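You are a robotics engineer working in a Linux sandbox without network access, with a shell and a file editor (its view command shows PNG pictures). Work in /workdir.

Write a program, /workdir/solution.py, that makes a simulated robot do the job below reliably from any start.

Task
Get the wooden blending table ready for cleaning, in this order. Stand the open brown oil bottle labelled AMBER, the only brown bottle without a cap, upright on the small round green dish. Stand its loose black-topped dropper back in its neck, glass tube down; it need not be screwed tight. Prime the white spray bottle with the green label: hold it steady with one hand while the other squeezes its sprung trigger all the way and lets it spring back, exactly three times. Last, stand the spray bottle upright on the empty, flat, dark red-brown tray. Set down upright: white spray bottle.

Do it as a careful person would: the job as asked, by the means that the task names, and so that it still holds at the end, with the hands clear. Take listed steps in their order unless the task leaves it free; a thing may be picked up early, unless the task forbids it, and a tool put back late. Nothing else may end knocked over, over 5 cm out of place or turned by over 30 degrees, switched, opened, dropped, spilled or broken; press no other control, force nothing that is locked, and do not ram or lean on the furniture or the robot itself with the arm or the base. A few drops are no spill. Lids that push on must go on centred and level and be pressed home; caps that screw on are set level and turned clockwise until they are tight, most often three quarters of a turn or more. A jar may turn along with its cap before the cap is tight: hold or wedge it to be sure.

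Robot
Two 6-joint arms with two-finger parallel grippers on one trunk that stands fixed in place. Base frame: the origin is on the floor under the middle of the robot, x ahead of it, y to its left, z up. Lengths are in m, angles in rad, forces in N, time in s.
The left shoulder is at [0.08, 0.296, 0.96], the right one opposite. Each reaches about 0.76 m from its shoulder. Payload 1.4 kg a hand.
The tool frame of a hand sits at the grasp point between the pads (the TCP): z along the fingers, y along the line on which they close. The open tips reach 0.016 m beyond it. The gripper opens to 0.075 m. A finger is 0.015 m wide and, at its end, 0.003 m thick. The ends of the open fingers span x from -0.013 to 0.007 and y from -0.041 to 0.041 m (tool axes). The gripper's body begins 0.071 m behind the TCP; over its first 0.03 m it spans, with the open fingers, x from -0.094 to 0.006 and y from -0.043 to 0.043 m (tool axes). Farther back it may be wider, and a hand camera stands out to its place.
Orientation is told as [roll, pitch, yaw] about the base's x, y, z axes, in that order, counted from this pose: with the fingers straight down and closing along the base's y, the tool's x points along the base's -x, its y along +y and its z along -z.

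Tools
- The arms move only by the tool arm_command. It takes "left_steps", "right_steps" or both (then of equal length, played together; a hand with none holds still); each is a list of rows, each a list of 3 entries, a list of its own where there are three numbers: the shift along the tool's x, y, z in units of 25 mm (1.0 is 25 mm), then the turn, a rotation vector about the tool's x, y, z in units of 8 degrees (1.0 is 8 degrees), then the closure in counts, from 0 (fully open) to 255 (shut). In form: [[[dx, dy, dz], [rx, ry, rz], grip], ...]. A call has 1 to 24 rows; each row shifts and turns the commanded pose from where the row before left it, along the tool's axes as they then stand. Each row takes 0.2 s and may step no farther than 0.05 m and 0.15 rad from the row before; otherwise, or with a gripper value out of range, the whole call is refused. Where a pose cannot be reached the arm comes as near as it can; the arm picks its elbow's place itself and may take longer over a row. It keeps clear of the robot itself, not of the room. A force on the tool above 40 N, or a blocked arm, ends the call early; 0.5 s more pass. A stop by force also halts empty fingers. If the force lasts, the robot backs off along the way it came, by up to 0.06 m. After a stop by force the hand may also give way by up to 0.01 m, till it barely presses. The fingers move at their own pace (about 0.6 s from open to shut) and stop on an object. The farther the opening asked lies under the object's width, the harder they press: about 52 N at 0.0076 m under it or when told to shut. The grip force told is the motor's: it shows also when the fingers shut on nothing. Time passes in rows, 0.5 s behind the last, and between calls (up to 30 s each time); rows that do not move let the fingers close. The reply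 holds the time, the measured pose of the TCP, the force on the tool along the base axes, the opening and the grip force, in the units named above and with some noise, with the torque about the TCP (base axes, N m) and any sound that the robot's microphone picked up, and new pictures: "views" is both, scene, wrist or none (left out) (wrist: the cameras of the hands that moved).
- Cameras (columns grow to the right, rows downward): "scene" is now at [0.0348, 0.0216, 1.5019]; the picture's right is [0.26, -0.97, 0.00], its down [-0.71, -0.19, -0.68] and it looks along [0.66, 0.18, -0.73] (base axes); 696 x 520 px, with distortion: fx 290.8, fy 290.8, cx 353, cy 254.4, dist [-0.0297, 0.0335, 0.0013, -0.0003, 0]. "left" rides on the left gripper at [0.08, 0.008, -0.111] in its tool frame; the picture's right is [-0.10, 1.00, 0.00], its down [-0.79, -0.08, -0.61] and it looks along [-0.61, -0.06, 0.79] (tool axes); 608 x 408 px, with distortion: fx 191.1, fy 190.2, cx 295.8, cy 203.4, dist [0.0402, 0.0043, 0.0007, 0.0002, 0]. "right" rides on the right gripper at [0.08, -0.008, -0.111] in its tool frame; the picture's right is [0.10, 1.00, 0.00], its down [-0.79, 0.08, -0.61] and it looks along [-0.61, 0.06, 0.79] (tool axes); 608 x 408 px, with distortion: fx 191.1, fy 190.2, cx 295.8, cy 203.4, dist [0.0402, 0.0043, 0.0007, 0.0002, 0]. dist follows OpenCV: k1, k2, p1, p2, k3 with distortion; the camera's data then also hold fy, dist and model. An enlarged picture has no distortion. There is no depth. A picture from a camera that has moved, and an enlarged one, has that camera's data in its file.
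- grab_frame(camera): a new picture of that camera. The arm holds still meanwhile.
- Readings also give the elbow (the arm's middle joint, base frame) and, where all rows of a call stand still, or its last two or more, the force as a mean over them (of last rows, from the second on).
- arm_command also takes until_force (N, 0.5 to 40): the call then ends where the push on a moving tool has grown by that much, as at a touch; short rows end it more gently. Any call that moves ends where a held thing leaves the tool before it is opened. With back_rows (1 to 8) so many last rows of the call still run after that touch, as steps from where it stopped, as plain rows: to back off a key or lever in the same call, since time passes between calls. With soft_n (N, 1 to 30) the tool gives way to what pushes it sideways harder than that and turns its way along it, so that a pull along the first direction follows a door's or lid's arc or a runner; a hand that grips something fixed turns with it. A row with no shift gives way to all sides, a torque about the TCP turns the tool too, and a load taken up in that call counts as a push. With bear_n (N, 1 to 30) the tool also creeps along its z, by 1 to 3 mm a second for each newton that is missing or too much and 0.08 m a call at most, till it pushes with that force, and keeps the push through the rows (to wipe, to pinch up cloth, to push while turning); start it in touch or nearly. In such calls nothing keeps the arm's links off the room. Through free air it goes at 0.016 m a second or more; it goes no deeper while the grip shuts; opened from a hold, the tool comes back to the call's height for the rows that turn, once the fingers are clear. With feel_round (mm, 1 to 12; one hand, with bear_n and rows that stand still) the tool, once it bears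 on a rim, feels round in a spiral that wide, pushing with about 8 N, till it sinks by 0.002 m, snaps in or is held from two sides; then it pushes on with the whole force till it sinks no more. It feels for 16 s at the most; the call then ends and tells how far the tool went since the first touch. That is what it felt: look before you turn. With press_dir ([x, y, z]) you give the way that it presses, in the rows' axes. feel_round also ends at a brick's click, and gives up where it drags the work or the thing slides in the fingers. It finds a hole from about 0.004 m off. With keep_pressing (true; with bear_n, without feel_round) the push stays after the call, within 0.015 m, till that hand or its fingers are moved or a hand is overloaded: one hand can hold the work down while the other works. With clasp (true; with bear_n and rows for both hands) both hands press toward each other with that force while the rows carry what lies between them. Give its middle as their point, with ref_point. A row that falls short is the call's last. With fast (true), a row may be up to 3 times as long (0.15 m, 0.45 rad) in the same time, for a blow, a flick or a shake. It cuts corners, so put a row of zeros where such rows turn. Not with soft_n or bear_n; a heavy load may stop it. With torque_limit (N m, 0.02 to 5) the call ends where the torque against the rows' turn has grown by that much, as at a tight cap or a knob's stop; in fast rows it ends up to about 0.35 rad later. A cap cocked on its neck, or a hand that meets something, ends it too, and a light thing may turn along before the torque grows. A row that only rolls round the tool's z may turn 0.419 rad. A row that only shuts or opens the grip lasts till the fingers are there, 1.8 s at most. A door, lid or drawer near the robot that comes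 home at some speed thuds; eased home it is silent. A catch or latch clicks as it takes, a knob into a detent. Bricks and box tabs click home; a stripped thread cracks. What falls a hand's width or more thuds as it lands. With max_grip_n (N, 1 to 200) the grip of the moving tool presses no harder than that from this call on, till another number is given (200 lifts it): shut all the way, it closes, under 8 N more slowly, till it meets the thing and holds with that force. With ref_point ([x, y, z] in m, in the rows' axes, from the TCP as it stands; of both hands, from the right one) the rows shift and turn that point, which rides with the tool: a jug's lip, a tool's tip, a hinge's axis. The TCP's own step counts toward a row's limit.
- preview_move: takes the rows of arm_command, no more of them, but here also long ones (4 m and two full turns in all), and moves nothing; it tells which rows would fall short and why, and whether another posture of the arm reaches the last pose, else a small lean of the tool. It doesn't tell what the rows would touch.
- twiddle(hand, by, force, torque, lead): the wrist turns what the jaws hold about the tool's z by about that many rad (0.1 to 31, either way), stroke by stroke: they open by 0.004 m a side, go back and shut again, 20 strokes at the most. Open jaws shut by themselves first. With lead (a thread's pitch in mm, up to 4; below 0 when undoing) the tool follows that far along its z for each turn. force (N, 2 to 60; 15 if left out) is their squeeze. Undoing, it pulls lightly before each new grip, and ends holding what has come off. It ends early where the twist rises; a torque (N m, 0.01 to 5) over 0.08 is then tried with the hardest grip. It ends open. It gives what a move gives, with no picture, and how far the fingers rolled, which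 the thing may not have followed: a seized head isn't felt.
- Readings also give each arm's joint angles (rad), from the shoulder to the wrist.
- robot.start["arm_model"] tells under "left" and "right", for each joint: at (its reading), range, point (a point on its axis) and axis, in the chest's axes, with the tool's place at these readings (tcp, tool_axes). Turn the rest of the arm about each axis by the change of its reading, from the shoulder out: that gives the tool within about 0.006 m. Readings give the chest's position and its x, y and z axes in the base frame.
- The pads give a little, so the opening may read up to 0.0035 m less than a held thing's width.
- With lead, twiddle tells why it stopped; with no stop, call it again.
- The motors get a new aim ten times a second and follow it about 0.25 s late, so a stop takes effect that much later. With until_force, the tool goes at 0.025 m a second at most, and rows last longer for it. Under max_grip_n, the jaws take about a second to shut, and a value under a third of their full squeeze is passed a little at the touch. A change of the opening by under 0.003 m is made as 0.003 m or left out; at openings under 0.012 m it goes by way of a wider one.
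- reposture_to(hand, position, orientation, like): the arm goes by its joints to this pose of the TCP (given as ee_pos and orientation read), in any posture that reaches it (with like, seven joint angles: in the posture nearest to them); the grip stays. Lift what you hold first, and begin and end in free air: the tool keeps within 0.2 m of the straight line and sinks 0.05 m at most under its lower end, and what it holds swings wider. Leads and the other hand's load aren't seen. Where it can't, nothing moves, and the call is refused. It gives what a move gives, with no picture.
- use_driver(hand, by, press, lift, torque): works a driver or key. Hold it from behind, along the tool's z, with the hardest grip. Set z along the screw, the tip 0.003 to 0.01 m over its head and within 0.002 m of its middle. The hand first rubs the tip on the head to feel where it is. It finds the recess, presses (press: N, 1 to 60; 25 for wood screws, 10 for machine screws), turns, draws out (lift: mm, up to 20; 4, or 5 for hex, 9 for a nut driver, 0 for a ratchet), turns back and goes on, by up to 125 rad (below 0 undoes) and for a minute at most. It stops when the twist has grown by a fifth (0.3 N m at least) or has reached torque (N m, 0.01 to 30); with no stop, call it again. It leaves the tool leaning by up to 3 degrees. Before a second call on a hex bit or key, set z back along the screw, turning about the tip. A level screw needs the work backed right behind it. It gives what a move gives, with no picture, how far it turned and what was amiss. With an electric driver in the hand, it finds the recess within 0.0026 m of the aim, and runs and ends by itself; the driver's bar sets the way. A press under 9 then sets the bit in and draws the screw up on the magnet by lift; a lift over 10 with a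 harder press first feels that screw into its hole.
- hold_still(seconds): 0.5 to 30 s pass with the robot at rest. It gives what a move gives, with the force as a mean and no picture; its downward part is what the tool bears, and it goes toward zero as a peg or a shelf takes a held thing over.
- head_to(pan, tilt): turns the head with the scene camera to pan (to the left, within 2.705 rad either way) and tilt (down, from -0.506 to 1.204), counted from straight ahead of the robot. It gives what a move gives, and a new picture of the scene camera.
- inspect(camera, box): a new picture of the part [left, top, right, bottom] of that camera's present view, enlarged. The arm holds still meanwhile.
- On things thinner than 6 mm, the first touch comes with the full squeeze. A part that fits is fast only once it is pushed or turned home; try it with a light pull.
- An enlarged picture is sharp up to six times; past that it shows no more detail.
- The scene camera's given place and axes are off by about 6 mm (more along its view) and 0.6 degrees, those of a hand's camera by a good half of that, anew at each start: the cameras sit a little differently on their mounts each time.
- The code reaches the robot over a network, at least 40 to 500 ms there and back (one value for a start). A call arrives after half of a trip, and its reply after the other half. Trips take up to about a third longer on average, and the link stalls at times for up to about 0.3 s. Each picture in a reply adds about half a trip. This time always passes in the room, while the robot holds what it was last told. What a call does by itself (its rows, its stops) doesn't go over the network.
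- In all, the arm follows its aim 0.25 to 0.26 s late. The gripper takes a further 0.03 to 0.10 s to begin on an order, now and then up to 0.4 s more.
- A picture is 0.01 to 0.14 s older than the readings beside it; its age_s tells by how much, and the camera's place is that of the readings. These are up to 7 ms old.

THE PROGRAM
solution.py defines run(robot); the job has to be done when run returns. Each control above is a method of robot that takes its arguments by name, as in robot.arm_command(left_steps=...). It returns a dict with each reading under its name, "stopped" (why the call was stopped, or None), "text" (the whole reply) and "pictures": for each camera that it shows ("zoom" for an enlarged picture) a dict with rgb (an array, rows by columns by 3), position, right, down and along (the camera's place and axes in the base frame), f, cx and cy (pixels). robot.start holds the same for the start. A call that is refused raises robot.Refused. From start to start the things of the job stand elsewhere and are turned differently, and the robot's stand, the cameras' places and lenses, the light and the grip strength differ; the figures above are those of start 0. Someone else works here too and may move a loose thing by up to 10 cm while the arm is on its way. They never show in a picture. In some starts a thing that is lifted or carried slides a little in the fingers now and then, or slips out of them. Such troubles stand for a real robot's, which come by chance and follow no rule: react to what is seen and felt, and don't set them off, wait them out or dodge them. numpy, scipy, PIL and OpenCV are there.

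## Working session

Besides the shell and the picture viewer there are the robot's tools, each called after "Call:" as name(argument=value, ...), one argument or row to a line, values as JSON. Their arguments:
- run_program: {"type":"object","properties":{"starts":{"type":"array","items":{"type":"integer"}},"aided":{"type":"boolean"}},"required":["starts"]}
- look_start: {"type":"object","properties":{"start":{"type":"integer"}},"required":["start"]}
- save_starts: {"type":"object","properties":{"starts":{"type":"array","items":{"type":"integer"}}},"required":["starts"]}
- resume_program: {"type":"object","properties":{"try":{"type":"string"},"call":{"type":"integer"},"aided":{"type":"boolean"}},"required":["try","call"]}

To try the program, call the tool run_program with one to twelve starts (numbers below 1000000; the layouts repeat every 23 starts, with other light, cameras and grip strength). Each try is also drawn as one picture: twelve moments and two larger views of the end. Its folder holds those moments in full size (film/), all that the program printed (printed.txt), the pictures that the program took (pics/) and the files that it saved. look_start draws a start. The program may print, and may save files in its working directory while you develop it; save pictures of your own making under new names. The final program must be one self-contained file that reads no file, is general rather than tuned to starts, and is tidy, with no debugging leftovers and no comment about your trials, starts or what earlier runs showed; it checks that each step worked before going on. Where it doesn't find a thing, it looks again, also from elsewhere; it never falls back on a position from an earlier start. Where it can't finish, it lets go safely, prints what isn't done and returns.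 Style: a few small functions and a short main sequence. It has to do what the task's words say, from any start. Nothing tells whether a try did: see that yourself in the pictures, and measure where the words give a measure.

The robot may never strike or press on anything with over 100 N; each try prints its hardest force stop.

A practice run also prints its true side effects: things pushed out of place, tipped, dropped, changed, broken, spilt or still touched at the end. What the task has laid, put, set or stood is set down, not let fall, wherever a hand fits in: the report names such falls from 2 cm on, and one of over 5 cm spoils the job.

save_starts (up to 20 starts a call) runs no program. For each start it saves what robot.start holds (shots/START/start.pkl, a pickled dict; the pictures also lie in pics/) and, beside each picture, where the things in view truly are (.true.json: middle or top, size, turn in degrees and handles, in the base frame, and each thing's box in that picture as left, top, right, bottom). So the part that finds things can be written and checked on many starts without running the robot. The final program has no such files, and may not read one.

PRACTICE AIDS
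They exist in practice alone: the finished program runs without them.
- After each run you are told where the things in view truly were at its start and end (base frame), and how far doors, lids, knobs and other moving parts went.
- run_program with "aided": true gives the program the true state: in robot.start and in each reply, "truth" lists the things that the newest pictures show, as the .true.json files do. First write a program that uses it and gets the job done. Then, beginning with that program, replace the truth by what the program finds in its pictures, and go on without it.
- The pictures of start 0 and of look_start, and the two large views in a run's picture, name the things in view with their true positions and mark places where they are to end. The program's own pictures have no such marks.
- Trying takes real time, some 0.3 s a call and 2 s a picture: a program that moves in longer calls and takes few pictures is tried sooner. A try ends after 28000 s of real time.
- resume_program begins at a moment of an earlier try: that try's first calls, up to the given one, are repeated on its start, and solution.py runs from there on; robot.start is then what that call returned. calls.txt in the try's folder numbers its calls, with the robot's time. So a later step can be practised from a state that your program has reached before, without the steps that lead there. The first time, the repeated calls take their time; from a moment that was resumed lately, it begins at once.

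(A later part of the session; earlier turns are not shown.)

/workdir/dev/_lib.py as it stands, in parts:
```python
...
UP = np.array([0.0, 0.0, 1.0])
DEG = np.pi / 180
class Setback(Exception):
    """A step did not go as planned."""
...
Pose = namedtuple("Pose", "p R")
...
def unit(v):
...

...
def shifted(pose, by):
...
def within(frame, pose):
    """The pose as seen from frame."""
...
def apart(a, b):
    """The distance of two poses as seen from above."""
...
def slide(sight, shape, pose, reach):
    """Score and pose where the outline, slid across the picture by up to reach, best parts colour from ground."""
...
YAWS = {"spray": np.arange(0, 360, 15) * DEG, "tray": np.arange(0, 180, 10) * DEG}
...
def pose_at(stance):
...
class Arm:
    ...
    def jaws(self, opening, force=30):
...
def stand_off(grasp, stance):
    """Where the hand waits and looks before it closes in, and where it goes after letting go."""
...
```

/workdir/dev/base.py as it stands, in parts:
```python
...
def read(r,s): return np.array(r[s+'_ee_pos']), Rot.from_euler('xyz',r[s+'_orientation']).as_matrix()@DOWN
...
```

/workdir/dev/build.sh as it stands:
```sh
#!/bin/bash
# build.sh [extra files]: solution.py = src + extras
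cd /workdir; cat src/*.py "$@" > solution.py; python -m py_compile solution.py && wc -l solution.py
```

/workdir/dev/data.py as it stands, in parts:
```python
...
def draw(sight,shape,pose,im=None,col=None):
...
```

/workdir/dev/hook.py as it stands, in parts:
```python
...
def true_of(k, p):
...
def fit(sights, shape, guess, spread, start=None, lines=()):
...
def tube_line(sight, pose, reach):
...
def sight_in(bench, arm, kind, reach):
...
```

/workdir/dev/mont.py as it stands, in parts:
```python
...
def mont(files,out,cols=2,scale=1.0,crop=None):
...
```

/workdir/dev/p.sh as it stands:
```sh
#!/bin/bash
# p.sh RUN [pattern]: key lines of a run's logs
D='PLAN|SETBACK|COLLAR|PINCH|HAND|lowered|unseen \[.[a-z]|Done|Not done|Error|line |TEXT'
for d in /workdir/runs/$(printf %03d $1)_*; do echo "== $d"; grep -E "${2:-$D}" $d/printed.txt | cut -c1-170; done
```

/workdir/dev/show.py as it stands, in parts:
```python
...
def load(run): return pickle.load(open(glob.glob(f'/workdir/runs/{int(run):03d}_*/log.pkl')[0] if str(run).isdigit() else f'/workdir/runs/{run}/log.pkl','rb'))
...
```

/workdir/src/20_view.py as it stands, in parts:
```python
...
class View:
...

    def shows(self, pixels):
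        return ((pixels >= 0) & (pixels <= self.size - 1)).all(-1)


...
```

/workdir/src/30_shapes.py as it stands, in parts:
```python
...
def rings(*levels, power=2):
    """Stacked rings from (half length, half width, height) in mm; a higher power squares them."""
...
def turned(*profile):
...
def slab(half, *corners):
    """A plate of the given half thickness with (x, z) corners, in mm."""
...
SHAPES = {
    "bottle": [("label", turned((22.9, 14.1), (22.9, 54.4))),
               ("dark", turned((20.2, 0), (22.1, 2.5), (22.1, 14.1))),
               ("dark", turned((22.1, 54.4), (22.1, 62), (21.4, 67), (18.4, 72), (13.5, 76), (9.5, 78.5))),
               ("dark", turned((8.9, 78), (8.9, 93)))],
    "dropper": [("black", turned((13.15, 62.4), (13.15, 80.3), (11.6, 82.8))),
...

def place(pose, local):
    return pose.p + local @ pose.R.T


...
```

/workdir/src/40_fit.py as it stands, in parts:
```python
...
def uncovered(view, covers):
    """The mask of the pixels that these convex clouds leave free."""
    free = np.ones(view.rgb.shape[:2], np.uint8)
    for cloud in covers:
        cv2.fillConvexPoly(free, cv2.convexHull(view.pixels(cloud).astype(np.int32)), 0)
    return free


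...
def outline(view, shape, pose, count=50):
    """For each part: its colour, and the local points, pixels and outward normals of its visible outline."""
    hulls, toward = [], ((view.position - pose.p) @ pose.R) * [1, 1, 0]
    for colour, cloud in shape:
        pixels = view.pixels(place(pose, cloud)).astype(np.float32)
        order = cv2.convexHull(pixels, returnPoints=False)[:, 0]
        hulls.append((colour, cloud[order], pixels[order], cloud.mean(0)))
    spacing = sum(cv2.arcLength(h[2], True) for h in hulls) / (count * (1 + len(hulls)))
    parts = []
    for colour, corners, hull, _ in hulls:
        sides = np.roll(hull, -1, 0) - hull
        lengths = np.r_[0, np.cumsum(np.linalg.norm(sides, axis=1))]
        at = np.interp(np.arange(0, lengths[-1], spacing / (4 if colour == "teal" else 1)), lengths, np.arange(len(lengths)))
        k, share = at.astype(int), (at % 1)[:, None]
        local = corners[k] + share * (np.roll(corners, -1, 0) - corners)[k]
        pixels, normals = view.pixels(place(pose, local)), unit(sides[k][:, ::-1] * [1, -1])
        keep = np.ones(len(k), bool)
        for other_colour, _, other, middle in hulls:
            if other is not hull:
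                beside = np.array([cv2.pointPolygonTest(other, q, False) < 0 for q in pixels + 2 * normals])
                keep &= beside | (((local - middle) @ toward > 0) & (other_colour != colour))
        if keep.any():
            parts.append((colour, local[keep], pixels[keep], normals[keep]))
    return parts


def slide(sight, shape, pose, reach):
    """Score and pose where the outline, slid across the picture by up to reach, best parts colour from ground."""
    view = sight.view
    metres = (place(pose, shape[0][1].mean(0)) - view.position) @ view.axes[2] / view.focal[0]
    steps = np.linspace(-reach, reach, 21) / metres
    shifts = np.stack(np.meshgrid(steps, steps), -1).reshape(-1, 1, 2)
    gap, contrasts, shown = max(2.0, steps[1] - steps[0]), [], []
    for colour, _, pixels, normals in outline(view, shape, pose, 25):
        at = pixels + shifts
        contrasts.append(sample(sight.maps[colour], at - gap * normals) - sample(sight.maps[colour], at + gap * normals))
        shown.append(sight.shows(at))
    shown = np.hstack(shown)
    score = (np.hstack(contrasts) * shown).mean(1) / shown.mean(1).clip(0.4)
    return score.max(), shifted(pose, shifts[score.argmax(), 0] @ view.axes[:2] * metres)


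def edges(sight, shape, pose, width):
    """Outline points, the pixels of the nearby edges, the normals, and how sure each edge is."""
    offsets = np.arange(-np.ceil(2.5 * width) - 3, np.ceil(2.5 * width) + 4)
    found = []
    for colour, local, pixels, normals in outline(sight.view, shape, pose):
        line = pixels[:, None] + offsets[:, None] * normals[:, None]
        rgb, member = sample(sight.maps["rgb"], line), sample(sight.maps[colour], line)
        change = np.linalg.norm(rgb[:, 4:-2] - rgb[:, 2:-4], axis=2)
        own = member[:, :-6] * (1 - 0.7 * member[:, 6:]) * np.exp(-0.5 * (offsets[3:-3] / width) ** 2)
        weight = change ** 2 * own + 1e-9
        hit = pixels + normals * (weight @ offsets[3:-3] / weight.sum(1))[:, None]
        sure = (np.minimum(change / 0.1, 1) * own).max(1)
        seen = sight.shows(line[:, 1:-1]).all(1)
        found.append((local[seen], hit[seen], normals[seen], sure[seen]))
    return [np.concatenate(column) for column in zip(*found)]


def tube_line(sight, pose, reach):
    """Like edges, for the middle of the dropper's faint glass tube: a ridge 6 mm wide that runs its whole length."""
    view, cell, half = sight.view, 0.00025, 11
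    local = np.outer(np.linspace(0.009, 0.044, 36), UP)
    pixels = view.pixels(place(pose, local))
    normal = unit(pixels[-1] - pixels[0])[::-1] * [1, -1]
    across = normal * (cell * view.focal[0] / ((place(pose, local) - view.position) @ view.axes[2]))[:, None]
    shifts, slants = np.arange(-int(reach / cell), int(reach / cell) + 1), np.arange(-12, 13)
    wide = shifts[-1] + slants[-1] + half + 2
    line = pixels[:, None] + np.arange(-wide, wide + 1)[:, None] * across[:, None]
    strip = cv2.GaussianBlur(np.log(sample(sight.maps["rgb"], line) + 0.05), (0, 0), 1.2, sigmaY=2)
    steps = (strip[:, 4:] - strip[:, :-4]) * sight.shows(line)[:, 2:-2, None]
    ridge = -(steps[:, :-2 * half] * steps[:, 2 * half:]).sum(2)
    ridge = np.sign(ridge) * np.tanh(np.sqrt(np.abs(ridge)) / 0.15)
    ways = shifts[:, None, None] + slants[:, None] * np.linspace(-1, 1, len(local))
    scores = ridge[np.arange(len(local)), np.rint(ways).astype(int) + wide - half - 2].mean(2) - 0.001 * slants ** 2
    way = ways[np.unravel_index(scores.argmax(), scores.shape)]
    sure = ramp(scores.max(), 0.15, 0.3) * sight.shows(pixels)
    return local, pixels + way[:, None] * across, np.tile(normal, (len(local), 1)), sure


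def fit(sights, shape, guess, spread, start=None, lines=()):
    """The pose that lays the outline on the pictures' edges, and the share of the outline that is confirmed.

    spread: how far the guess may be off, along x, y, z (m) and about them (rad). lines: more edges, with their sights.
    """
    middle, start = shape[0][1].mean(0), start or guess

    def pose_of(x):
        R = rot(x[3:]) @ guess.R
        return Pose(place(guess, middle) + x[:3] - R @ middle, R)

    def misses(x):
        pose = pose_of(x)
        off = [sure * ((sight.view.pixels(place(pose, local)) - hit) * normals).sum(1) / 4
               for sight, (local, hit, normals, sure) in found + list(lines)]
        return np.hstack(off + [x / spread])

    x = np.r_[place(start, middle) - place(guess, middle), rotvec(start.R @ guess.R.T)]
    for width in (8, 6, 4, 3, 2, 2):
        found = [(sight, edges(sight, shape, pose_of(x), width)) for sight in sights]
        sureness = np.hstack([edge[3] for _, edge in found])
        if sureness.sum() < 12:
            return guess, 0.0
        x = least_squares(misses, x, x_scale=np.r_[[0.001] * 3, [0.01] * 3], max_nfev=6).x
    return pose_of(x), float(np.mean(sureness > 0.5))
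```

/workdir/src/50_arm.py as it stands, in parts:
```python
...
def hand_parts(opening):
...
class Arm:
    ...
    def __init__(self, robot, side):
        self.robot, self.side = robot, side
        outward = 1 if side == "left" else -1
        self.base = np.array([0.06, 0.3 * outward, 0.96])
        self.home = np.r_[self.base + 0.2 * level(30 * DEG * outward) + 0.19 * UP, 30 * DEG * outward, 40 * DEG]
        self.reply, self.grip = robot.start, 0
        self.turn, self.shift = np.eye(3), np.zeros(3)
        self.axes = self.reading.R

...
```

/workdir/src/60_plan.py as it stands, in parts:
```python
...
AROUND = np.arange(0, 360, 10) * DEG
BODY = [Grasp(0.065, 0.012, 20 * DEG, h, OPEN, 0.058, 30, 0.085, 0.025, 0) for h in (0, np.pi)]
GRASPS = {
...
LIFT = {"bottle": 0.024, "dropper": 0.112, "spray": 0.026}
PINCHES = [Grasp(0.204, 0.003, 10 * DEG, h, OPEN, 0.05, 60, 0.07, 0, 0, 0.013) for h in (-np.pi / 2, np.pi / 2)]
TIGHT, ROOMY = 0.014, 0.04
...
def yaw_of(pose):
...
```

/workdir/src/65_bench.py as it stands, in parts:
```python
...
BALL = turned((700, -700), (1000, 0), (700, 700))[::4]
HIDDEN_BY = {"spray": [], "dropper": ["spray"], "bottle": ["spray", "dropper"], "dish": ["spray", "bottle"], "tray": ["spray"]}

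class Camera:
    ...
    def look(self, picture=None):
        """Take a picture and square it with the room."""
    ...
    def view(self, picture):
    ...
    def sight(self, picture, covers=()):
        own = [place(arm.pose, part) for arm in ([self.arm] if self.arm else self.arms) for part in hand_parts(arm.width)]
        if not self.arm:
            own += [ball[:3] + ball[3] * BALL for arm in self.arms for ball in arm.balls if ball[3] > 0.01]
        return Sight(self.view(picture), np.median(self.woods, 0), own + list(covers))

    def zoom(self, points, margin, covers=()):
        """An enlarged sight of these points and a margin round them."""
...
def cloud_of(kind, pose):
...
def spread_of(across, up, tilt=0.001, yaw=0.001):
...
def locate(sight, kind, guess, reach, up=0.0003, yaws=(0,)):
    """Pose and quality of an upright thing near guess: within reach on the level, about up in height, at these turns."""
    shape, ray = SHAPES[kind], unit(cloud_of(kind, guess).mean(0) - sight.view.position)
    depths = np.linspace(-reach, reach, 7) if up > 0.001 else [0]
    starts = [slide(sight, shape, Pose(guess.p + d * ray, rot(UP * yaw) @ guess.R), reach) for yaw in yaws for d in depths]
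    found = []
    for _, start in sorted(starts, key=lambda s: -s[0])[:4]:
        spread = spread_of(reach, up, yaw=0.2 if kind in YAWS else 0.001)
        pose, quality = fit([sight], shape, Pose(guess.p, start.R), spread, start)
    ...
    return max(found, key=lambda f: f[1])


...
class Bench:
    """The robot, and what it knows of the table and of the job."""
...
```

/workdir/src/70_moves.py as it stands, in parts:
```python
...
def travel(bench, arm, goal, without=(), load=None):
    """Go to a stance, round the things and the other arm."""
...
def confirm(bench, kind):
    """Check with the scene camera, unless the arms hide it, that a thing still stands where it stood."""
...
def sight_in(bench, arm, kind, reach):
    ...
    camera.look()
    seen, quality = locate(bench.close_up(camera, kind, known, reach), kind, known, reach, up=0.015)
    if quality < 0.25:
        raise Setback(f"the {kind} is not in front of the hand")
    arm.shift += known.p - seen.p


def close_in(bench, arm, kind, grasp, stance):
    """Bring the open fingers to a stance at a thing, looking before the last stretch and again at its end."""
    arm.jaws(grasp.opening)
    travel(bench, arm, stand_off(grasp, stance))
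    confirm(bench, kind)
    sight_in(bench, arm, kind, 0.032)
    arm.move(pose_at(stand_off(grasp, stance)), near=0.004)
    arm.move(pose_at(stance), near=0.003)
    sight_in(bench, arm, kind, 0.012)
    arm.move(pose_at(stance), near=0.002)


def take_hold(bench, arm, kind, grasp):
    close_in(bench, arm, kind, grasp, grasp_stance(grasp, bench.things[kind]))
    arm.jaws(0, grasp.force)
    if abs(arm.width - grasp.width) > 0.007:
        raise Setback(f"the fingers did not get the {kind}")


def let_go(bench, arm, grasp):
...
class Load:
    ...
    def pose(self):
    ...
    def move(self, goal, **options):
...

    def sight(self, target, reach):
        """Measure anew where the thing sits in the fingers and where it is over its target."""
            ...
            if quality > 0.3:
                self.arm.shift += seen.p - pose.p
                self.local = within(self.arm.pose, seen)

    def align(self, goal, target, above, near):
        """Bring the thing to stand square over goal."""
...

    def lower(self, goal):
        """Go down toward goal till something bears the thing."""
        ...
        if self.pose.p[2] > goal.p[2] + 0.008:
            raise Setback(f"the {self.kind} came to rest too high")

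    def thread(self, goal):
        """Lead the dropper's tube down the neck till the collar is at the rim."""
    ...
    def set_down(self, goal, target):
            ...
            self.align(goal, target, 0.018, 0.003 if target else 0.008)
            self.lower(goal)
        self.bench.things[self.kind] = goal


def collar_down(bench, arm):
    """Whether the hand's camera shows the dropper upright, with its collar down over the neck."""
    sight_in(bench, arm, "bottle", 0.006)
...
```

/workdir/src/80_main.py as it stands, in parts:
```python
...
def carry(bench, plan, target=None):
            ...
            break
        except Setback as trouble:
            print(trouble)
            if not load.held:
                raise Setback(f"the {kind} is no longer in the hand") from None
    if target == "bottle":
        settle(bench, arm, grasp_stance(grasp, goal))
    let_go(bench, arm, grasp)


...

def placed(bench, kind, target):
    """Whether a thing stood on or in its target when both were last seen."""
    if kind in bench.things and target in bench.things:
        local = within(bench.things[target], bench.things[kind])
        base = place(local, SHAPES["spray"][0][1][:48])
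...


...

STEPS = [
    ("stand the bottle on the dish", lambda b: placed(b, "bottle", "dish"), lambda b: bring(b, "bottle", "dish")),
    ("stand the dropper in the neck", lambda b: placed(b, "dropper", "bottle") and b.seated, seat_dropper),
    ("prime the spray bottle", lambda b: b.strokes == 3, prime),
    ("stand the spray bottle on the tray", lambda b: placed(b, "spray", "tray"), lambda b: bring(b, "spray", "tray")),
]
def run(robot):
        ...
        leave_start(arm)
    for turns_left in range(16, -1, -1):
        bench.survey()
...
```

View /workdir/view/a.png

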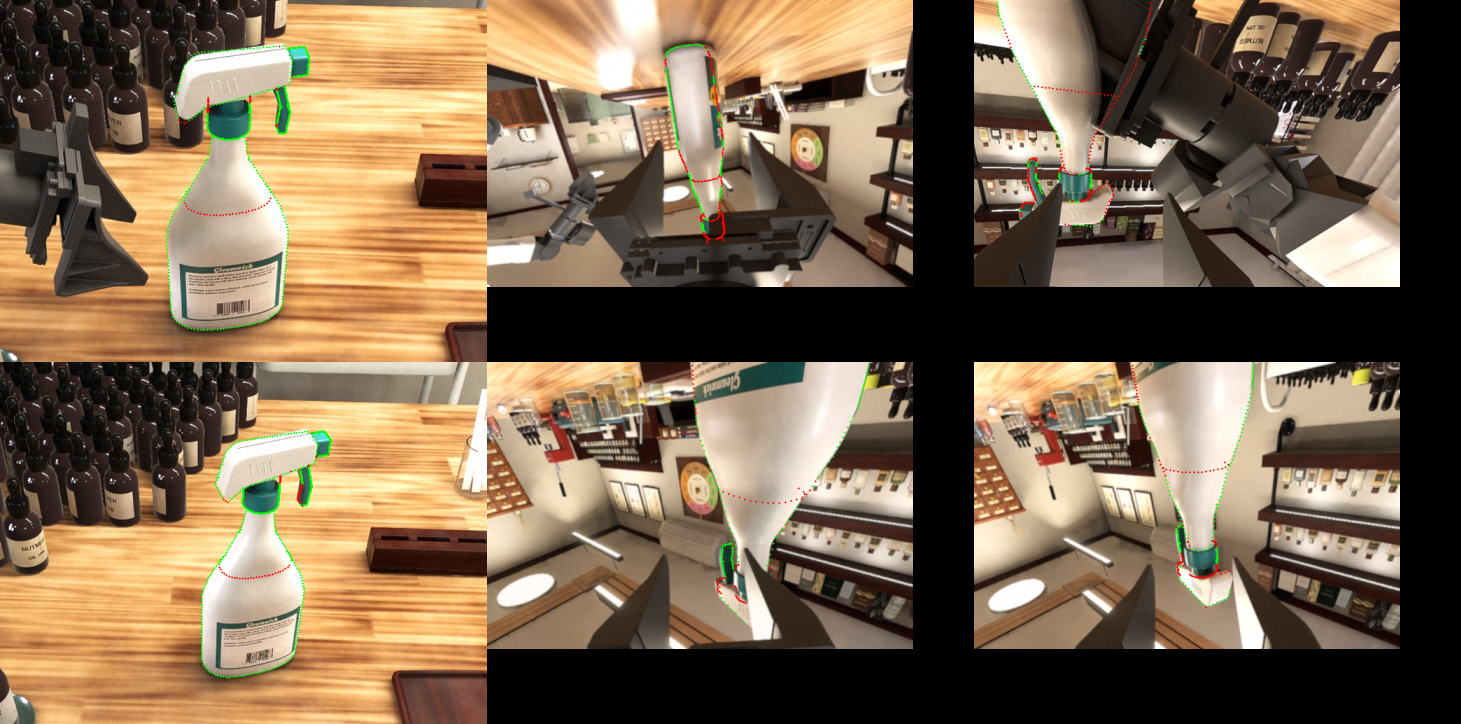

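```bash
cd /workdir; python - <<'E'
import re
s=open('src/30_shapes.py').read()
a=s.index('    "spray": ['); b=s.index('}\n\n\ndef place')
s=s[:a]+'''    "spray": [("white", rings((47, 25, 0), *[(51, 29, z) for z in (6, 40, 70, 100)], (47, 27.5, 120), (37, 23.5, 140), power=2.8)),
              ("white", rings((37, 23.5, 140), (24, 18, 160), (17, 15, 172), power=2.3)),
              ("white", turned((15, 172), (13, 182), (13, 208))),
              ("pale", slab(11, (-37, 238), (-20, 238), (43, 248), (44, 268), (-22, 269), (-31, 261))),
              ("pale", slab(11, (-40, 231), (-35, 226), (-20, 238), (-37, 238))),
              ("teal", turned((16, 208), (16, 227))),
              ("teal", turned((10.5, 227), (10.5, 238))),
              ("teal", slab(5, (33.5, 245), (39.5, 246), (46, 222), (40, 222))),
              ("teal", slab(5, (40, 222), (46, 222), (44.5, 201), (38.5, 201))),
              ("teal", slab(7, (45, 252), (57, 252), (57, 267), (45, 267)))],
'''+s[b:]
open('src/30_shapes.py','w').write(s)

s=open('src/20_view.py').read()
s=s.replace('''    def shows(self, pixels):
        return ((pixels''','''    def depth(self, points):
        return (points - self.position) @ self.axes[2]

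    def shows(self, pixels):
        return ((pixels''')
open('src/20_view.py','w').write(s)

s=open('src/40_fit.py').read()
s=s.replace('''    for cloud in covers:
        cv2.fillConvexPoly(free, cv2.convexHull(view.pixels(cloud).astype(np.int32)), 0)
''','''    for cloud in covers:
        if view.depth(cloud).min() > 0.02:
            cv2.fillConvexPoly(free, cv2.convexHull(view.pixels(cloud).astype(np.int32)), 0)
''')
s=s.replace('''    for colour, cloud in shape:
        pixels = view.pixels(place(pose, cloud)).astype(np.float32)
        order = cv2.convexHull(pixels, returnPoints=False)[:, 0]
        hulls.append((colour, cloud[order], pixels[order], cloud.mean(0)))
    spacing = sum(cv2.arcLength(h[2], True) for h in hulls) / (count * (1 + len(hulls)))
''','''    for colour, cloud in shape:
        pixels = view.pixels(place(pose, cloud)).astype(np.float32)
        near = np.flatnonzero((np.abs(pixels - view.size / 2) < 2 * view.size).all(1))
        if len(near) > 3:
            order = near[cv2.convexHull(pixels[near], returnPoints=False)[:, 0]]
            hulls.append((colour, cloud[order], pixels[order], cloud.mean(0)))
    spacing = min(sum(cv2.arcLength(h[2], True) for h in hulls) / (count * (1 + len(hulls))), 400 / count)
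''')
s=s.replace('''        keep = np.ones(len(k), bool)
''','''        keep = (np.abs(pixels - view.size / 2) < 0.7 * view.size).all(1)
''')
s=s.replace("metres = (place(pose, shape[0][1].mean(0)) - view.position) @ view.axes[2] / view.focal[0]","metres = view.depth(place(pose, middle_of(shape))) / view.focal[0]")
s=s.replace("middle, start = shape[0][1].mean(0), start or guess","middle, start = middle_of(shape), start or guess")
s=s.replace("(cell * view.focal[0] / ((place(pose, local) - view.position) @ view.axes[2]))","(cell * view.focal[0] / view.depth(place(pose, local)))")
s=s.replace('''    shown = np.hstack(shown)
''','''    if not shown:
        return 0.0, pose
    shown = np.hstack(shown)
''')
s=s.replace('''    found = []
    for colour, local, pixels, normals in outline(sight.view, shape, pose):''','''    found = [(np.zeros((0, 3)), np.zeros((0, 2)), np.zeros((0, 2)), np.zeros(0))]
    for colour, local, pixels, normals in outline(sight.view, shape, pose):''')
open('src/40_fit.py','w').write(s)

s=open('src/30_shapes.py').read()
s=s.replace('''def place(pose, local):''','''def middle_of(shape):
    return np.mean([cloud.mean(0) for _, cloud in shape], 0)


def place(pose, local):''')
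open('src/30_shapes.py','w').write(s)

s=open('src/65_bench.py').read()
s=s.replace('''        own = [place(arm.pose, part) for arm in ([self.arm] if self.arm else self.arms) for part in hand_parts(arm.width)]
''','''        own = [place(arm.pose, part) for arm in self.arms for part in hand_parts(arm.width)]
''')
s=s.replace("shape, ray = SHAPES[kind], unit(cloud_of(kind, guess).mean(0) - sight.view.position)","shape = SHAPES[kind]\n    ray = unit(place(guess, middle_of(shape)) - sight.view.position)")
open('src/65_bench.py','w').write(s)

s=open('src/60_plan.py').read()
s=s.replace("OPEN, 0.058, 30, 0.085, 0.025, 0)","OPEN, 0.058, 30, 0.095, 0.075, 0)")
s=s.replace("0.05, 60, 0.07, 0, 0, 0.013)","0.051, 60, 0.07, 0, 0, 0.013)")
open('src/60_plan.py','w').write(s)

s=open('src/50_arm.py').read()
s=s.replace("self.turn, self.shift = np.eye(3), np.zeros(3)","self.turn, self.shift, self.proven = np.eye(3), np.zeros(3), np.zeros(3)")
open('src/50_arm.py','w').write(s)

s=open('src/70_moves.py').read()
s=s.replace("    if quality < 0.25:\n        raise Setback(f\"the {kind} is not in front","    if quality < 0.25 or np.linalg.norm(seen.p - known.p) > reach + 0.008:\n        raise Setback(f\"the {kind} is not in front")
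s=s.replace("    arm.shift += known.p - seen.p\n","    arm.shift = arm.shift + known.p - seen.p\n").replace("self.arm.shift += seen.p - pose.p","self.arm.shift = self.arm.shift + seen.p - pose.p")
s=s.replace('''        raise Setback(f"the fingers did not get the {kind}")
''','''        raise Setback(f"the fingers did not get the {kind}")
    arm.proven = arm.shift
''')
open('src/70_moves.py','w').write(s)
s=open('src/80_main.py').read()
s=s.replace('''            except Setback as trouble:
                print(trouble)


STEPS''','''            except Setback as trouble:
                print(trouble)
        arm.shift = arm.proven


STEPS''')
open('src/80_main.py','w').write(s)
E
cd dev; cat redo.py; cat > redo.py <<'E'
"""redo.py RUN [kind] [calls...]: rerun logged locates with the present code"""
from show import *
import time
ims=[]; ns=[int(v) for v in sys.argv[3:]]
for e in load(sys.argv[1]):
    if e['what']=='locate' and e['kind']==sys.argv[2] and (e['n'] in ns if ns else e['k'].get('up')):
        S=sight(e['sights'][0]); g=Pose(*e['guess']); t=time.time(); P,q=locate(S,e['kind'],g,e['reach'],**e['k'])
        print(e['n'],f"q {e['q']:.2f}->{q:.2f}",((e['pose'][0]-g.p)*1000).round(1),((P.p-g.p)*1000).round(1),f'yaw {(yaw_of(P)-yaw_of(g))/DEG:.1f} {time.time()-t:.1f}s')
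        im=draw(S,SHAPES[e['kind']],P); cv2.putText(im,f"{e['n']} {q:.2f}",(5,20),0,.6,(255,255,255),2); ims.append(im)
mont(ims[:9],'/workdir/view/a.png',3,.7)
E
python redo.py 16 spray 110 112 170 184 189 203 209 223 229
```

```text
"""redo.py run call... : run locate again on logged sights"""
from show import *
import time
L=load(sys.argv[1]); ns=[int(v) for v in sys.argv[2:]]; ims=[]
for e in L:
    if e['n'] in ns and 'kind' in e:
        S=sight(e['sights'][0]); g=Pose(*e['guess']); t=time.time(); k=dict(e.get('k',dict(up=1)))
        if k.get('up',0)>.001: k['up']=.015
        p,q=locate(S,e['kind'],g,max(e.get('reach',0),.03),**k)
        print(e['n'],e['kind'],round(q,2),((p.p-g.p)*1000).round(1),p.p,round(time.time()-t,2),e['sights'][0][1])
        ims.append(draw(S,SHAPES[e['kind']],p))
mont(ims,'/workdir/view/a.png',2 if len(ims)<5 else 3,.85 if len(ims)<5 else .68)
110 q 0.70->0.77 [ 0.  -0.1  0. ] [-0.6  0.2 -0.1] yaw 0.9 0.1s
112 q 0.39->0.31 [ -9.6 -53.1 -10.9] [ -9.3 -16.1  -0.2] yaw -6.1 0.5s
170 q 0.01->0.18 [0. 0. 0.] [-0.8 -0.9  2.3] yaw 3.0 0.4s
184 q 0.53->0.43 [ 3.6  1.4 -1.6] [ 1.1  3.8 -4.1] yaw 4.4 0.4s
189 q 0.00->0.19 [0. 0. 0.] [-10.9   4.7  -6.9] yaw 6.1 0.4s
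203 q 0.49->0.42 [-3.1 -0.3 -0.3] [-4.7  1.3 -2.1] yaw 2.0 0.4s
209 q 0.01->0.17 [0. 0. 0.] [-0.3 -1.2  3.6] yaw 3.0 0.4s
223 q 0.50->0.42 [ 0.9 -1.3 -0.5] [-0.1 -0.4 -1.2] yaw 2.2 0.4s
229 q 0.01->0.19 [0. 0. 0.] [-7.8  6.  -6.7] yaw 7.5 0.4s
```

View /workdir/view/a.png

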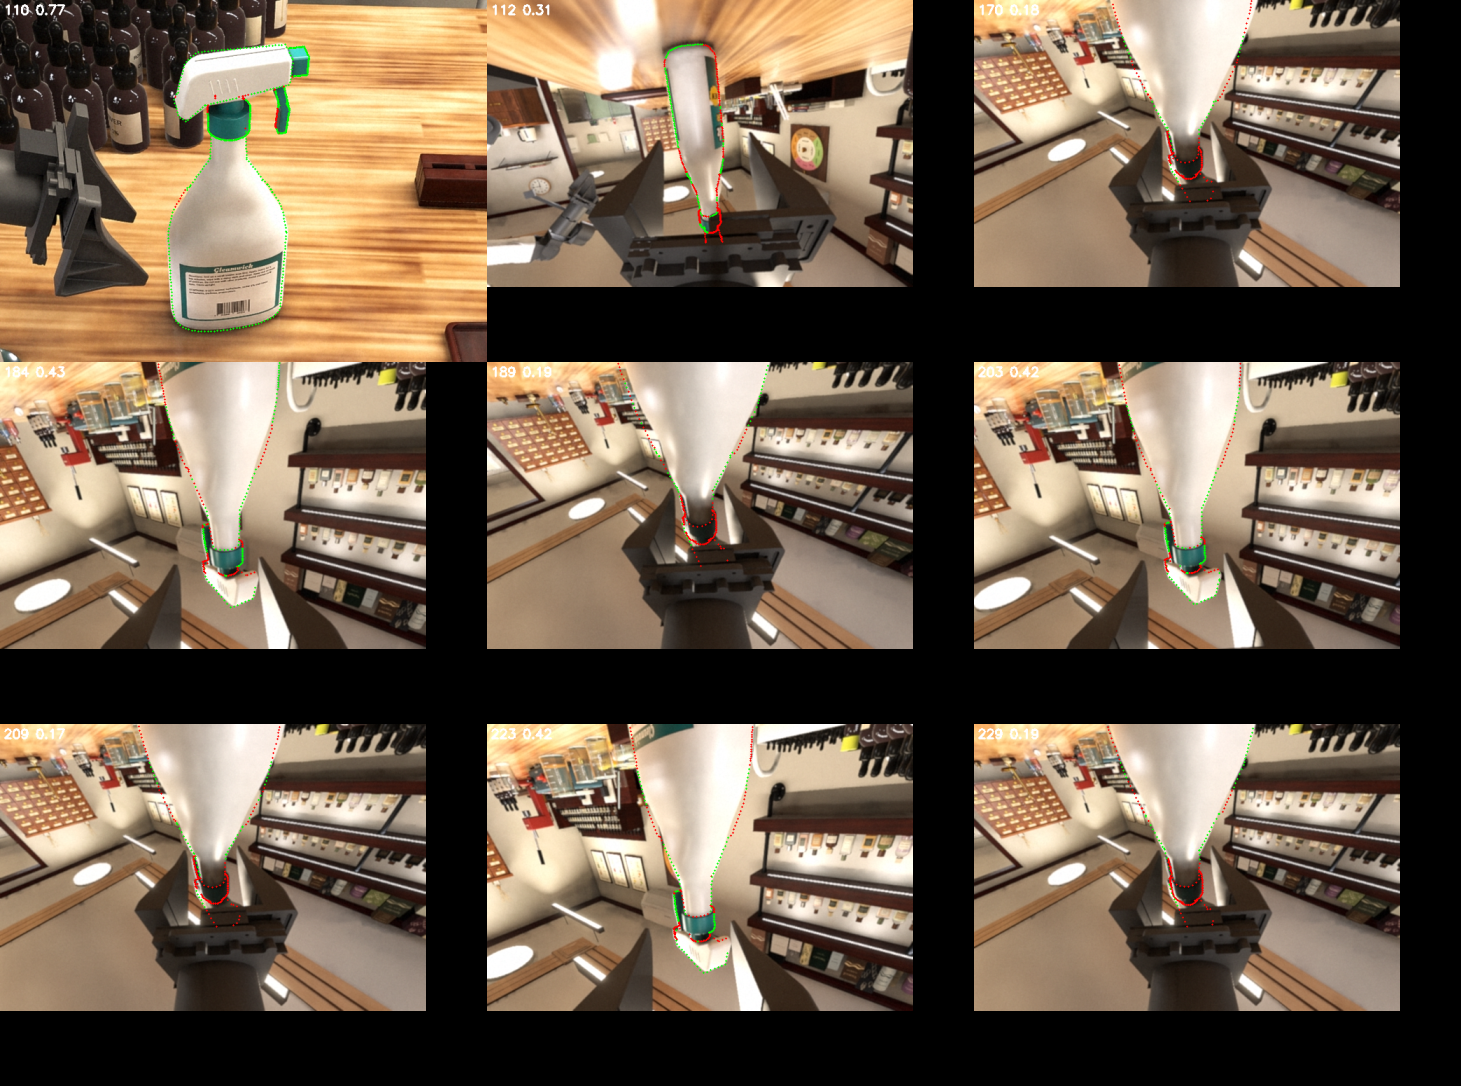

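```bash
cd /workdir; python - <<'E'
s=open('src/70_moves.py').read()
a=s.index('def close_in'); b=s.index('def take_hold')
s=s[:a]+'''def close_in(bench, arm, kind, grasp, stance):
    """Bring the open fingers to a stance at a thing, looking twice; the tall spray bottle is best seen from afar."""
    arm.jaws(grasp.opening)
    travel(bench, arm, stand_off(grasp, stance))
    confirm(bench, kind)
    sight_in(bench, arm, kind, 0.032)
    arm.move(pose_at(stand_off(grasp, stance)), near=0.004)
    if kind != "spray":
        arm.move(pose_at(stance), near=0.003)
    sight_in(bench, arm, kind, 0.012)
    arm.move(pose_at(stance), near=0.002)


'''+s[b:]
a=s.index('    def sight(self, target, reach):'); b=s.index('    def align(')
s=s[:a]+'''    def sight_by_hand(self, target, reach):
        """Measure where the bottle or dropper sits in the fingers and where it is over its target."""
        bench, camera, shape = self.bench, self.bench.cameras[self.arm], SHAPES[self.kind]
        if target:
            sight_in(bench, self.arm, target, reach)
        else:
            camera.look()
        close = camera.zoom(cloud_of(self.kind, self.pose), 0.02)
        spread = spread_of(0.004, 0.004, 0.03)
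        pose = fit([close], shape, self.pose, spread, slide(close, shape, self.pose, 0.012)[1])[0]
        if self.kind == "dropper":
            tube = place(pose, np.outer([-0.02, 0.06], UP))
            lines = [(sight, tube_line(sight, pose, 0.008)) for sight in (camera.zoom(tube, 0.015), bench.scene.zoom(tube, 0.015))]
            pose = fit([close], shape, self.pose, spread, pose, lines)[0]
        self.local = within(self.arm.pose, pose)

    def sight_by_head(self, reach):
        """Measure where the spray bottle is and how it hangs in the fingers."""
        self.bench.cameras[self.arm].look()
        close = self.bench.scene.zoom(cloud_of("spray", self.pose), reach + 0.01)
        seen, quality = locate(close, "spray", self.pose, reach)
        if quality > 0.3:
            seen = fit([close], SHAPES["spray"], self.pose, spread_of(reach, 0.0003, 0.02, 0.2), seen)[0]
            grasped = self.grasp.height * UP
            self.arm.shift = self.arm.shift + place(seen, grasped) - place(self.pose, grasped)
            self.local = within(self.arm.pose, seen)

    def sight(self, target, reach):
        if not self.held:
            raise Setback(f"the {self.kind} has slipped out")
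        if self.kind == "spray":
            self.sight_by_head(reach)
        else:
            self.sight_by_hand(target, reach)

'''+s[b:]
s=s.replace('''            raise Setback(f"the {self.kind} came to rest too high")
''','''            raise Setback(f"the {self.kind} came to rest too high")
        self.local = within(self.arm.pose, Pose(np.r_[self.pose.p[:2], goal.p[2]], self.pose.R))
''')
s=s.replace('''            self.lower(goal)
        self.bench.things''','''            self.lower(goal)
        if target == "tray":
            self.sight(target, 0.015)
            if apart(self.pose, goal) > 0.01:
                raise Setback("the spray bottle is not in the middle of the tray")
        self.bench.things''')
open('src/70_moves.py','w').write(s)
s=open('src/65_bench.py').read()
s=s.replace("yaw=0.2 if kind in YAWS else 0.001","yaw=0.2 if kind in YAWS and up < 0.001 else 0.001")
open('src/65_bench.py','w').write(s)
E
cat > dev/res.py <<'E'


# resume support: take the finished steps from the truth
_binit = Bench.__init__
def _b(self, robot):
    _binit(self, robot)
    robot.grab_frame(camera='scene')
    d = np.array(TRUTH['dish'][0]['centre']); b = true_of('bottle', d); c = true_of('dropper', d)
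    if np.linalg.norm((b['centre'] - d)[:2]) < .02:
        self.things['bottle'] = Pose(np.array(b['centre']) - .0465 * UP, np.eye(3))
        if np.linalg.norm((c['centre'] - d)[:2]) < .02:
            self.things['dropper'] = shifted(self.things['bottle'], .02 * UP); self.seated = c['tilt'] < 4
Bench.__init__ = _b
def leave_start(arm): pass
E
sed -i 's/for turns_left in range(16, -1, -1)/for turns_left in range(TURNS, -1, -1)/; s/^STEPS = \[/TURNS = 16\nSTEPS = [/' src/80_main.py; echo "TURNS = 9" >> dev/hook.py; dev/build.sh dev/hook.py dev/res.py; sed -n 98,103p runs/016_start11/calls.txt
```

```text
1415 solution.py
98 95.3 s arm_command
99 97.9 s arm_command
100 100.5 s arm_command
101 101.6 s head_to
102 101.8 s inspect
103 102.4 s inspect
```

Call:
resume_program(
  try="016_start11",
  call=101,
  aided=true,
)

```text
start 11: the program ran to its end; ended at 320 s after 168 calls; force stops 0; side effects: spray tipped; picture: runs/017_start11/film.png
truly, at the start (base frame, m): dropper bottle middle [0.644, 0.179, 0.977], turned -80.0 degrees; card dish middle [0.455, 0.234, 0.935], turned -131.0 degrees; dropper cap middle [0.57, 0.3, 0.985], turned -90.0 degrees; trigger bottle of glass cleaner middle [0.562, 0.023, 1.065], turned 103.0 degrees; spray bottle trigger middle [0.57, -0.013, 1.155], turned to -0.0 degrees (shut 0.0, open 20.0); card tray middle [0.473, -0.235, 0.936], turned 3.0 degrees; dropper bottle middle [0.712, 0.257, 0.977], turned -43.0 degrees; dropper bottle middle [0.718, 0.306, 0.977], turned -133.0 degrees; dropper bottle middle [0.718, 0.359, 0.977], turned 72.0 degrees; dropper bottle middle [0.677, 0.501, 0.977], turned -126.0 degrees; dropper cap middle [0.712, 0.257, 1.004], turned -43.0 degrees; dropper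 cap middle [0.718, 0.306, 1.004], turned -133.0 degrees; dropper cap middle [0.718, 0.359, 1.004], turned 72.0 degrees; dropper cap middle [0.677, 0.501, 1.004], turned -126.0 degrees
truly, at the end (base frame, m): dropper bottle middle [0.456, 0.233, 0.981], turned -88.0 degrees; card dish middle [0.455, 0.234, 0.935], turned -131.0 degrees; dropper cap middle [0.456, 0.233, 1.01], turned -107.0 degrees; trigger bottle of glass cleaner middle [0.397, -0.122, 0.958], turned 128.0 degrees; spray bottle trigger middle [0.348, -0.206, 0.957], turned to -0.0 degrees (shut 0.0, open 20.0); card tray middle [0.473, -0.235, 0.936], turned 3.0 degrees; dropper cap middle [0.83, 0.087, 1.004], turned 162.0 degrees; dropper cap middle [0.712, 0.257, 1.004], turned -43.0 degrees; blotter stand middle [0.74, -0.25, 0.95], turned -90.0 degrees; dropper bottle middle [0.83, 0.087, 0.977], turned 162.0 degrees; dropper bottle middle [0.712, 0.257, 0.977], turned -43.0 degrees; dropper bottle middle [0.816, 0.149, 0.994], turned -145.0 degrees; dropper cap middle [0.718, 0.306, 1.004], turned -133.0 degrees; dropper bottle middle [0.816, 0.2, 0.994], turned 146.0 degrees; dropper bottle middle [0.718, 0.306, 0.977], turned -133.0 degrees
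truly, parts that move: spray bottle trigger turns from 0 (shut) to 20 (open) degrees: -0 at the start, -0 to 20 on the way, -0 at the end
.38 clutter 23
#163 t306 PLAN spray -> tray left z0.188 p0 h10->-87 [0.556 0.01 ] [ 0.467 -0.234]

  File "solution.py", line 900, in close_in
    sight_in(bench, arm, kind, 0.032)
    ~~~~~~~~^^^^^^^^^^^^^^^^^^^^^^^^^
  File "solution.py", line 1385, in sight_in
    _si(bench, arm, kind, reach)
    ~~~^^^^^^^^^^^^^^^^^^^^^^^^^
  File "solution.py", line 888, in sight_in
    camera.look()
    ~~~~~~~~~~~^^
  File "solution.py", line 751, in look
    self.woods.append(wood_colour(told))
                      ~~~~~~~~~~~^^^^^^
  File "solution.py", line 139, in wood_colour
    seen = sample(view.rgb, pixels[view.shows(pixels)]).astype(float).reshape(-1, 3)
           ~~~~~~^^^^^^^^^^^^^^^^^^^^^^^^^^^^^^^^^^^^^^
  File "solution.py", line 123, in sample
    values = cv2.remap(image, padded, None, cv2.INTER_LINEAR, borderMode=cv2.BORDER_REPLICATE)
cv2.error: OpenCV(4.12.0) /io/opencv/modules/imgproc/src/imgwarp.cpp:1703: error: (-215:Assertion failed) !_map1.empty() in function 'remap'
```

```bash
cd /workdir; dev/p.sh 17 'spray|PINCH|HAND|lower|shut|Done|done|Error|line |TEXT|REL' | head -90
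```

```text
== /workdir/runs/017_start11
#3 t103   locate spray q0.78 -guess [ -1.8 -11.   -0.1] -true [-7.9  1.9 -0.1] lean 0.0/0 yaw -76/-77
#11 t112   locate spray q0.73 -guess [ 0.   0.1 -0.1] -true [-7.9  1.9 -0.2] lean 0.1/0 yaw -76/-77
#13 t112   locate spray q0.32 -guess [ 25.1 -39.6   6. ] -true [ 17.3 -37.7   5.9] lean 0.0/0 yaw -76/-77
#13 t112 SETBACK the spray is not in front of the hand
the spray is not in front of the hand
#18 t123   locate spray q0.79 -guess [ 4.6  1.3 -0. ] -true [-3.3  3.1 -0.2] lean 0.1/0 yaw -76/-77
#25 t132   locate spray q0.76 -guess [ 0.  0. -0.] -true [-3.3  3.1 -0.2] lean 0.1/0 yaw -76/-77
#27 t132   locate spray q0.32 -guess [ 17.9 -38.6  -1.9] -true [ 14.6 -35.4  -2.1] lean 0.1/0 yaw -76/-77
#27 t132 SETBACK the spray is not in front of the hand
the spray is not in front of the hand
#32 t143   locate spray q0.78 -guess [-1.4 -1.9 -0. ] -true [-4.7  1.2 -0.2] lean 0.1/0 yaw -76/-77
#39 t152   locate spray q0.75 -guess [ 0.2  0.1 -0.1] -true [-4.6  1.2 -0.3] lean 0.2/0 yaw -76/-77
#41 t152   locate spray q0.35 -guess [ 21.1 -40.9   1.8] -true [ 16.4 -39.7   1.6] lean 0.1/0 yaw -76/-77
#41 t152 SETBACK the spray is not in front of the hand
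the spray is not in front of the hand
#46 t163   locate spray q0.77 -guess [-2.   0.7 -0.1] -true [-6.7  1.8 -0.3] lean 0.1/0 yaw -76/-77
#53 t171   locate spray q0.74 -guess [ 0.1  0.1 -0.1] -true [-6.6  1.8 -0.4] lean 0.2/0 yaw -76/-77
#55 t171   locate spray q0.34 -guess [ 22.2 -37.7  -1.5] -true [ 15.5 -35.8  -1.8] lean 0.1/0 yaw -76/-77
#55 t171 SETBACK the spray is not in front of the hand
the spray is not in front of the hand
#60 t182   locate spray q0.78 -guess [ 1.7  0.9 -0. ] -true [-5.   2.6 -0.3] lean 0.2/0 yaw -76/-77
#67 t190   locate spray q0.75 -guess [ 0.1  0.1 -0.1] -true [-5.   2.5 -0.4] lean 0.2/0 yaw -76/-77
#69 t190   locate spray q0.34 -guess [ 22.6 -41.9   1.5] -true [ 17.6 -39.4   1.2] lean 0.2/0 yaw -76/-77
#69 t190 SETBACK the spray is not in front of the hand
the spray is not in front of the hand
#74 t200   locate spray q0.78 -guess [ 0.7 -0.6 -0. ] -true [-4.3  1.9 -0.4] lean 0.2/0 yaw -76/-77
#81 t209   locate spray q0.75 -guess [ 0.1  0.1 -0. ] -true [-4.2  1.9 -0.4] lean 0.3/0 yaw -76/-77
#83 t209   locate spray q0.36 -guess [ 20.9 -37.3   0.7] -true [ 16.5 -35.4   0.3] lean 0.2/0 yaw -76/-77
#83 t209 SETBACK the spray is not in front of the hand
the spray is not in front of the hand
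#88 t219   locate spray q0.78 -guess [ 0.2  0.5 -0. ] -true [-4.1  2.3 -0.4] lean 0.3/0 yaw -76/-77
#96 t229   locate spray q0.75 -guess [ 0.1  0.1 -0. ] -true [-4.   2.3 -0.4] lean 0.3/0 yaw -76/-77
#98 t229   locate spray q0.41 -guess [ 20.9 -40.6   4. ] -true [ 16.9 -38.3   3.6] lean 0.3/0 yaw -76/-77
#98 t229 SETBACK the spray is not in front of the hand
the spray is not in front of the hand
#103 t240   locate spray q0.79 -guess [-1.  -1.7 -0.1] -true [-5.2  0.6 -0.5] lean 0.3/0 yaw -75/-77
#111 t249   locate spray q0.76 -guess [ 0.1  0.  -0.1] -true [-5.1  0.6 -0.5] lean 0.3/0 yaw -75/-77
#113 t249   locate spray q0.36 -guess [ 22.8 -32.2   0.4] -true [ 17.6 -31.6  -0. ] lean 0.3/0 yaw -75/-77
#113 t249 HAND left shift [-22.8  32.2  -0.4] turn [-1.3 -1.1  2.9]
#120 t256   locate spray q0.29 -guess [-0.8  3.9  6.6] -true [-6.   4.5  6.1] lean 0.3/0 yaw -75/-77
#126 t265 shut left 0.0603 25.8 shift [-22.   28.4  -7. ] turn [-1.1 -0.8  2.9]
#131 t271   locate spray q0.44 -guess [ 12.2 -12.4   3.2] -true [6.1 3.2 2.8] lean 0.3/0 yaw -75/-64
#131 t271 HAND right shift [-12.2  12.4  -3.2] turn [-0.7 -1.  -0.7]
#134 t272   locate spray q0.44 -guess [ 0.5 -2.6 -1.9] -true [-5.7 13.  -2.3] lean 0.3/0 yaw -75/-64
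#141 t281 PINCH 0.0485 20.0 [0.57, 0.008, 1.066] 3 113.0
#141 t281 shut right 0.0485 53.0 shift [-12.8  15.   -1.3] turn [-0.7 -0.8 -0.4]
#143 t282 PINCH 0.075 -0.0 [0.57, 0.01, 1.066] 3 113.0
#145 t284 PINCH 0.0483 20.0 [0.57, 0.007, 1.066] 3 113.0
#145 t284 shut right 0.0483 53.4 shift [-12.8  15.   -1.3] turn [-0.7 -0.8 -0.4]
#147 t285 PINCH 0.075 -0.0 [0.57, 0.01, 1.066] 3 112.0
#149 t286 PINCH 0.0483 20.0 [0.569, 0.007, 1.066] 3 112.0
#149 t286 shut right 0.0483 53.6 shift [-12.8  15.   -1.3] turn [-0.7 -0.8 -0.4]
#151 t288 PINCH 0.075 -0.0 [0.57, 0.009, 1.066] 3 112.0
#159 t306   locate spray q0.77 -guess [ -1.5 -13.8   0. ] -true [-3.6  1.7 -0.4] lean 0.3/0 yaw -65/-65
#163 t306 PLAN spray -> tray left z0.188 p0 h10->-87 [0.556 0.01 ] [ 0.467 -0.234]
  File "solution.py", line 900, in close_in
  File "solution.py", line 1385, in sight_in
  File "solution.py", line 888, in sight_in
  File "solution.py", line 751, in look
  File "solution.py", line 139, in wood_colour
  File "solution.py", line 123, in sample
```

```bash
cd /workdir
grep -E '^#(15[1-9]|16[0-9]) ' runs/017_start11/printed.txt | cut -c1-150; cd dev; python show.py 17 11 13 98 113 120 131
```

```text
#151 t288 PINCH 0.075 -0.0 [0.57, 0.009, 1.066] 3 112.0
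#159 t306   locate spray q0.77 -guess [ -1.5 -13.8   0. ] -true [-3.6  1.7 -0.4] lean 0.3/0 yaw -65/-65
#160 t306   locate dropper q0.66 -guess [1.5 2.4 0. ] -true [-1.5 -0.1 -0.5] lean 0.0/0
#161 t306   locate bottle q0.65 -guess [1.4 2.3 0. ] -true [-2.1 -0.3  0.1] lean 0.0/0
#162 t306   locate dish q0.76 -guess [ 1.4  1.3 -0. ] -true [-1.6 -1.3 -0. ] lean 0.0/0
#163 t306   locate tray q0.71 -guess [1.7 1.2 0.1] -true [-6.   0.7  0.6] lean 0.1/0 yaw 3/-177
#163 t306 SURVEY unseen [] gone [] edge 0.38 clutter 23
#163 t306 PLAN spray -> tray left z0.188 p0 h10->-87 [0.556 0.01 ] [ 0.467 -0.234]
```

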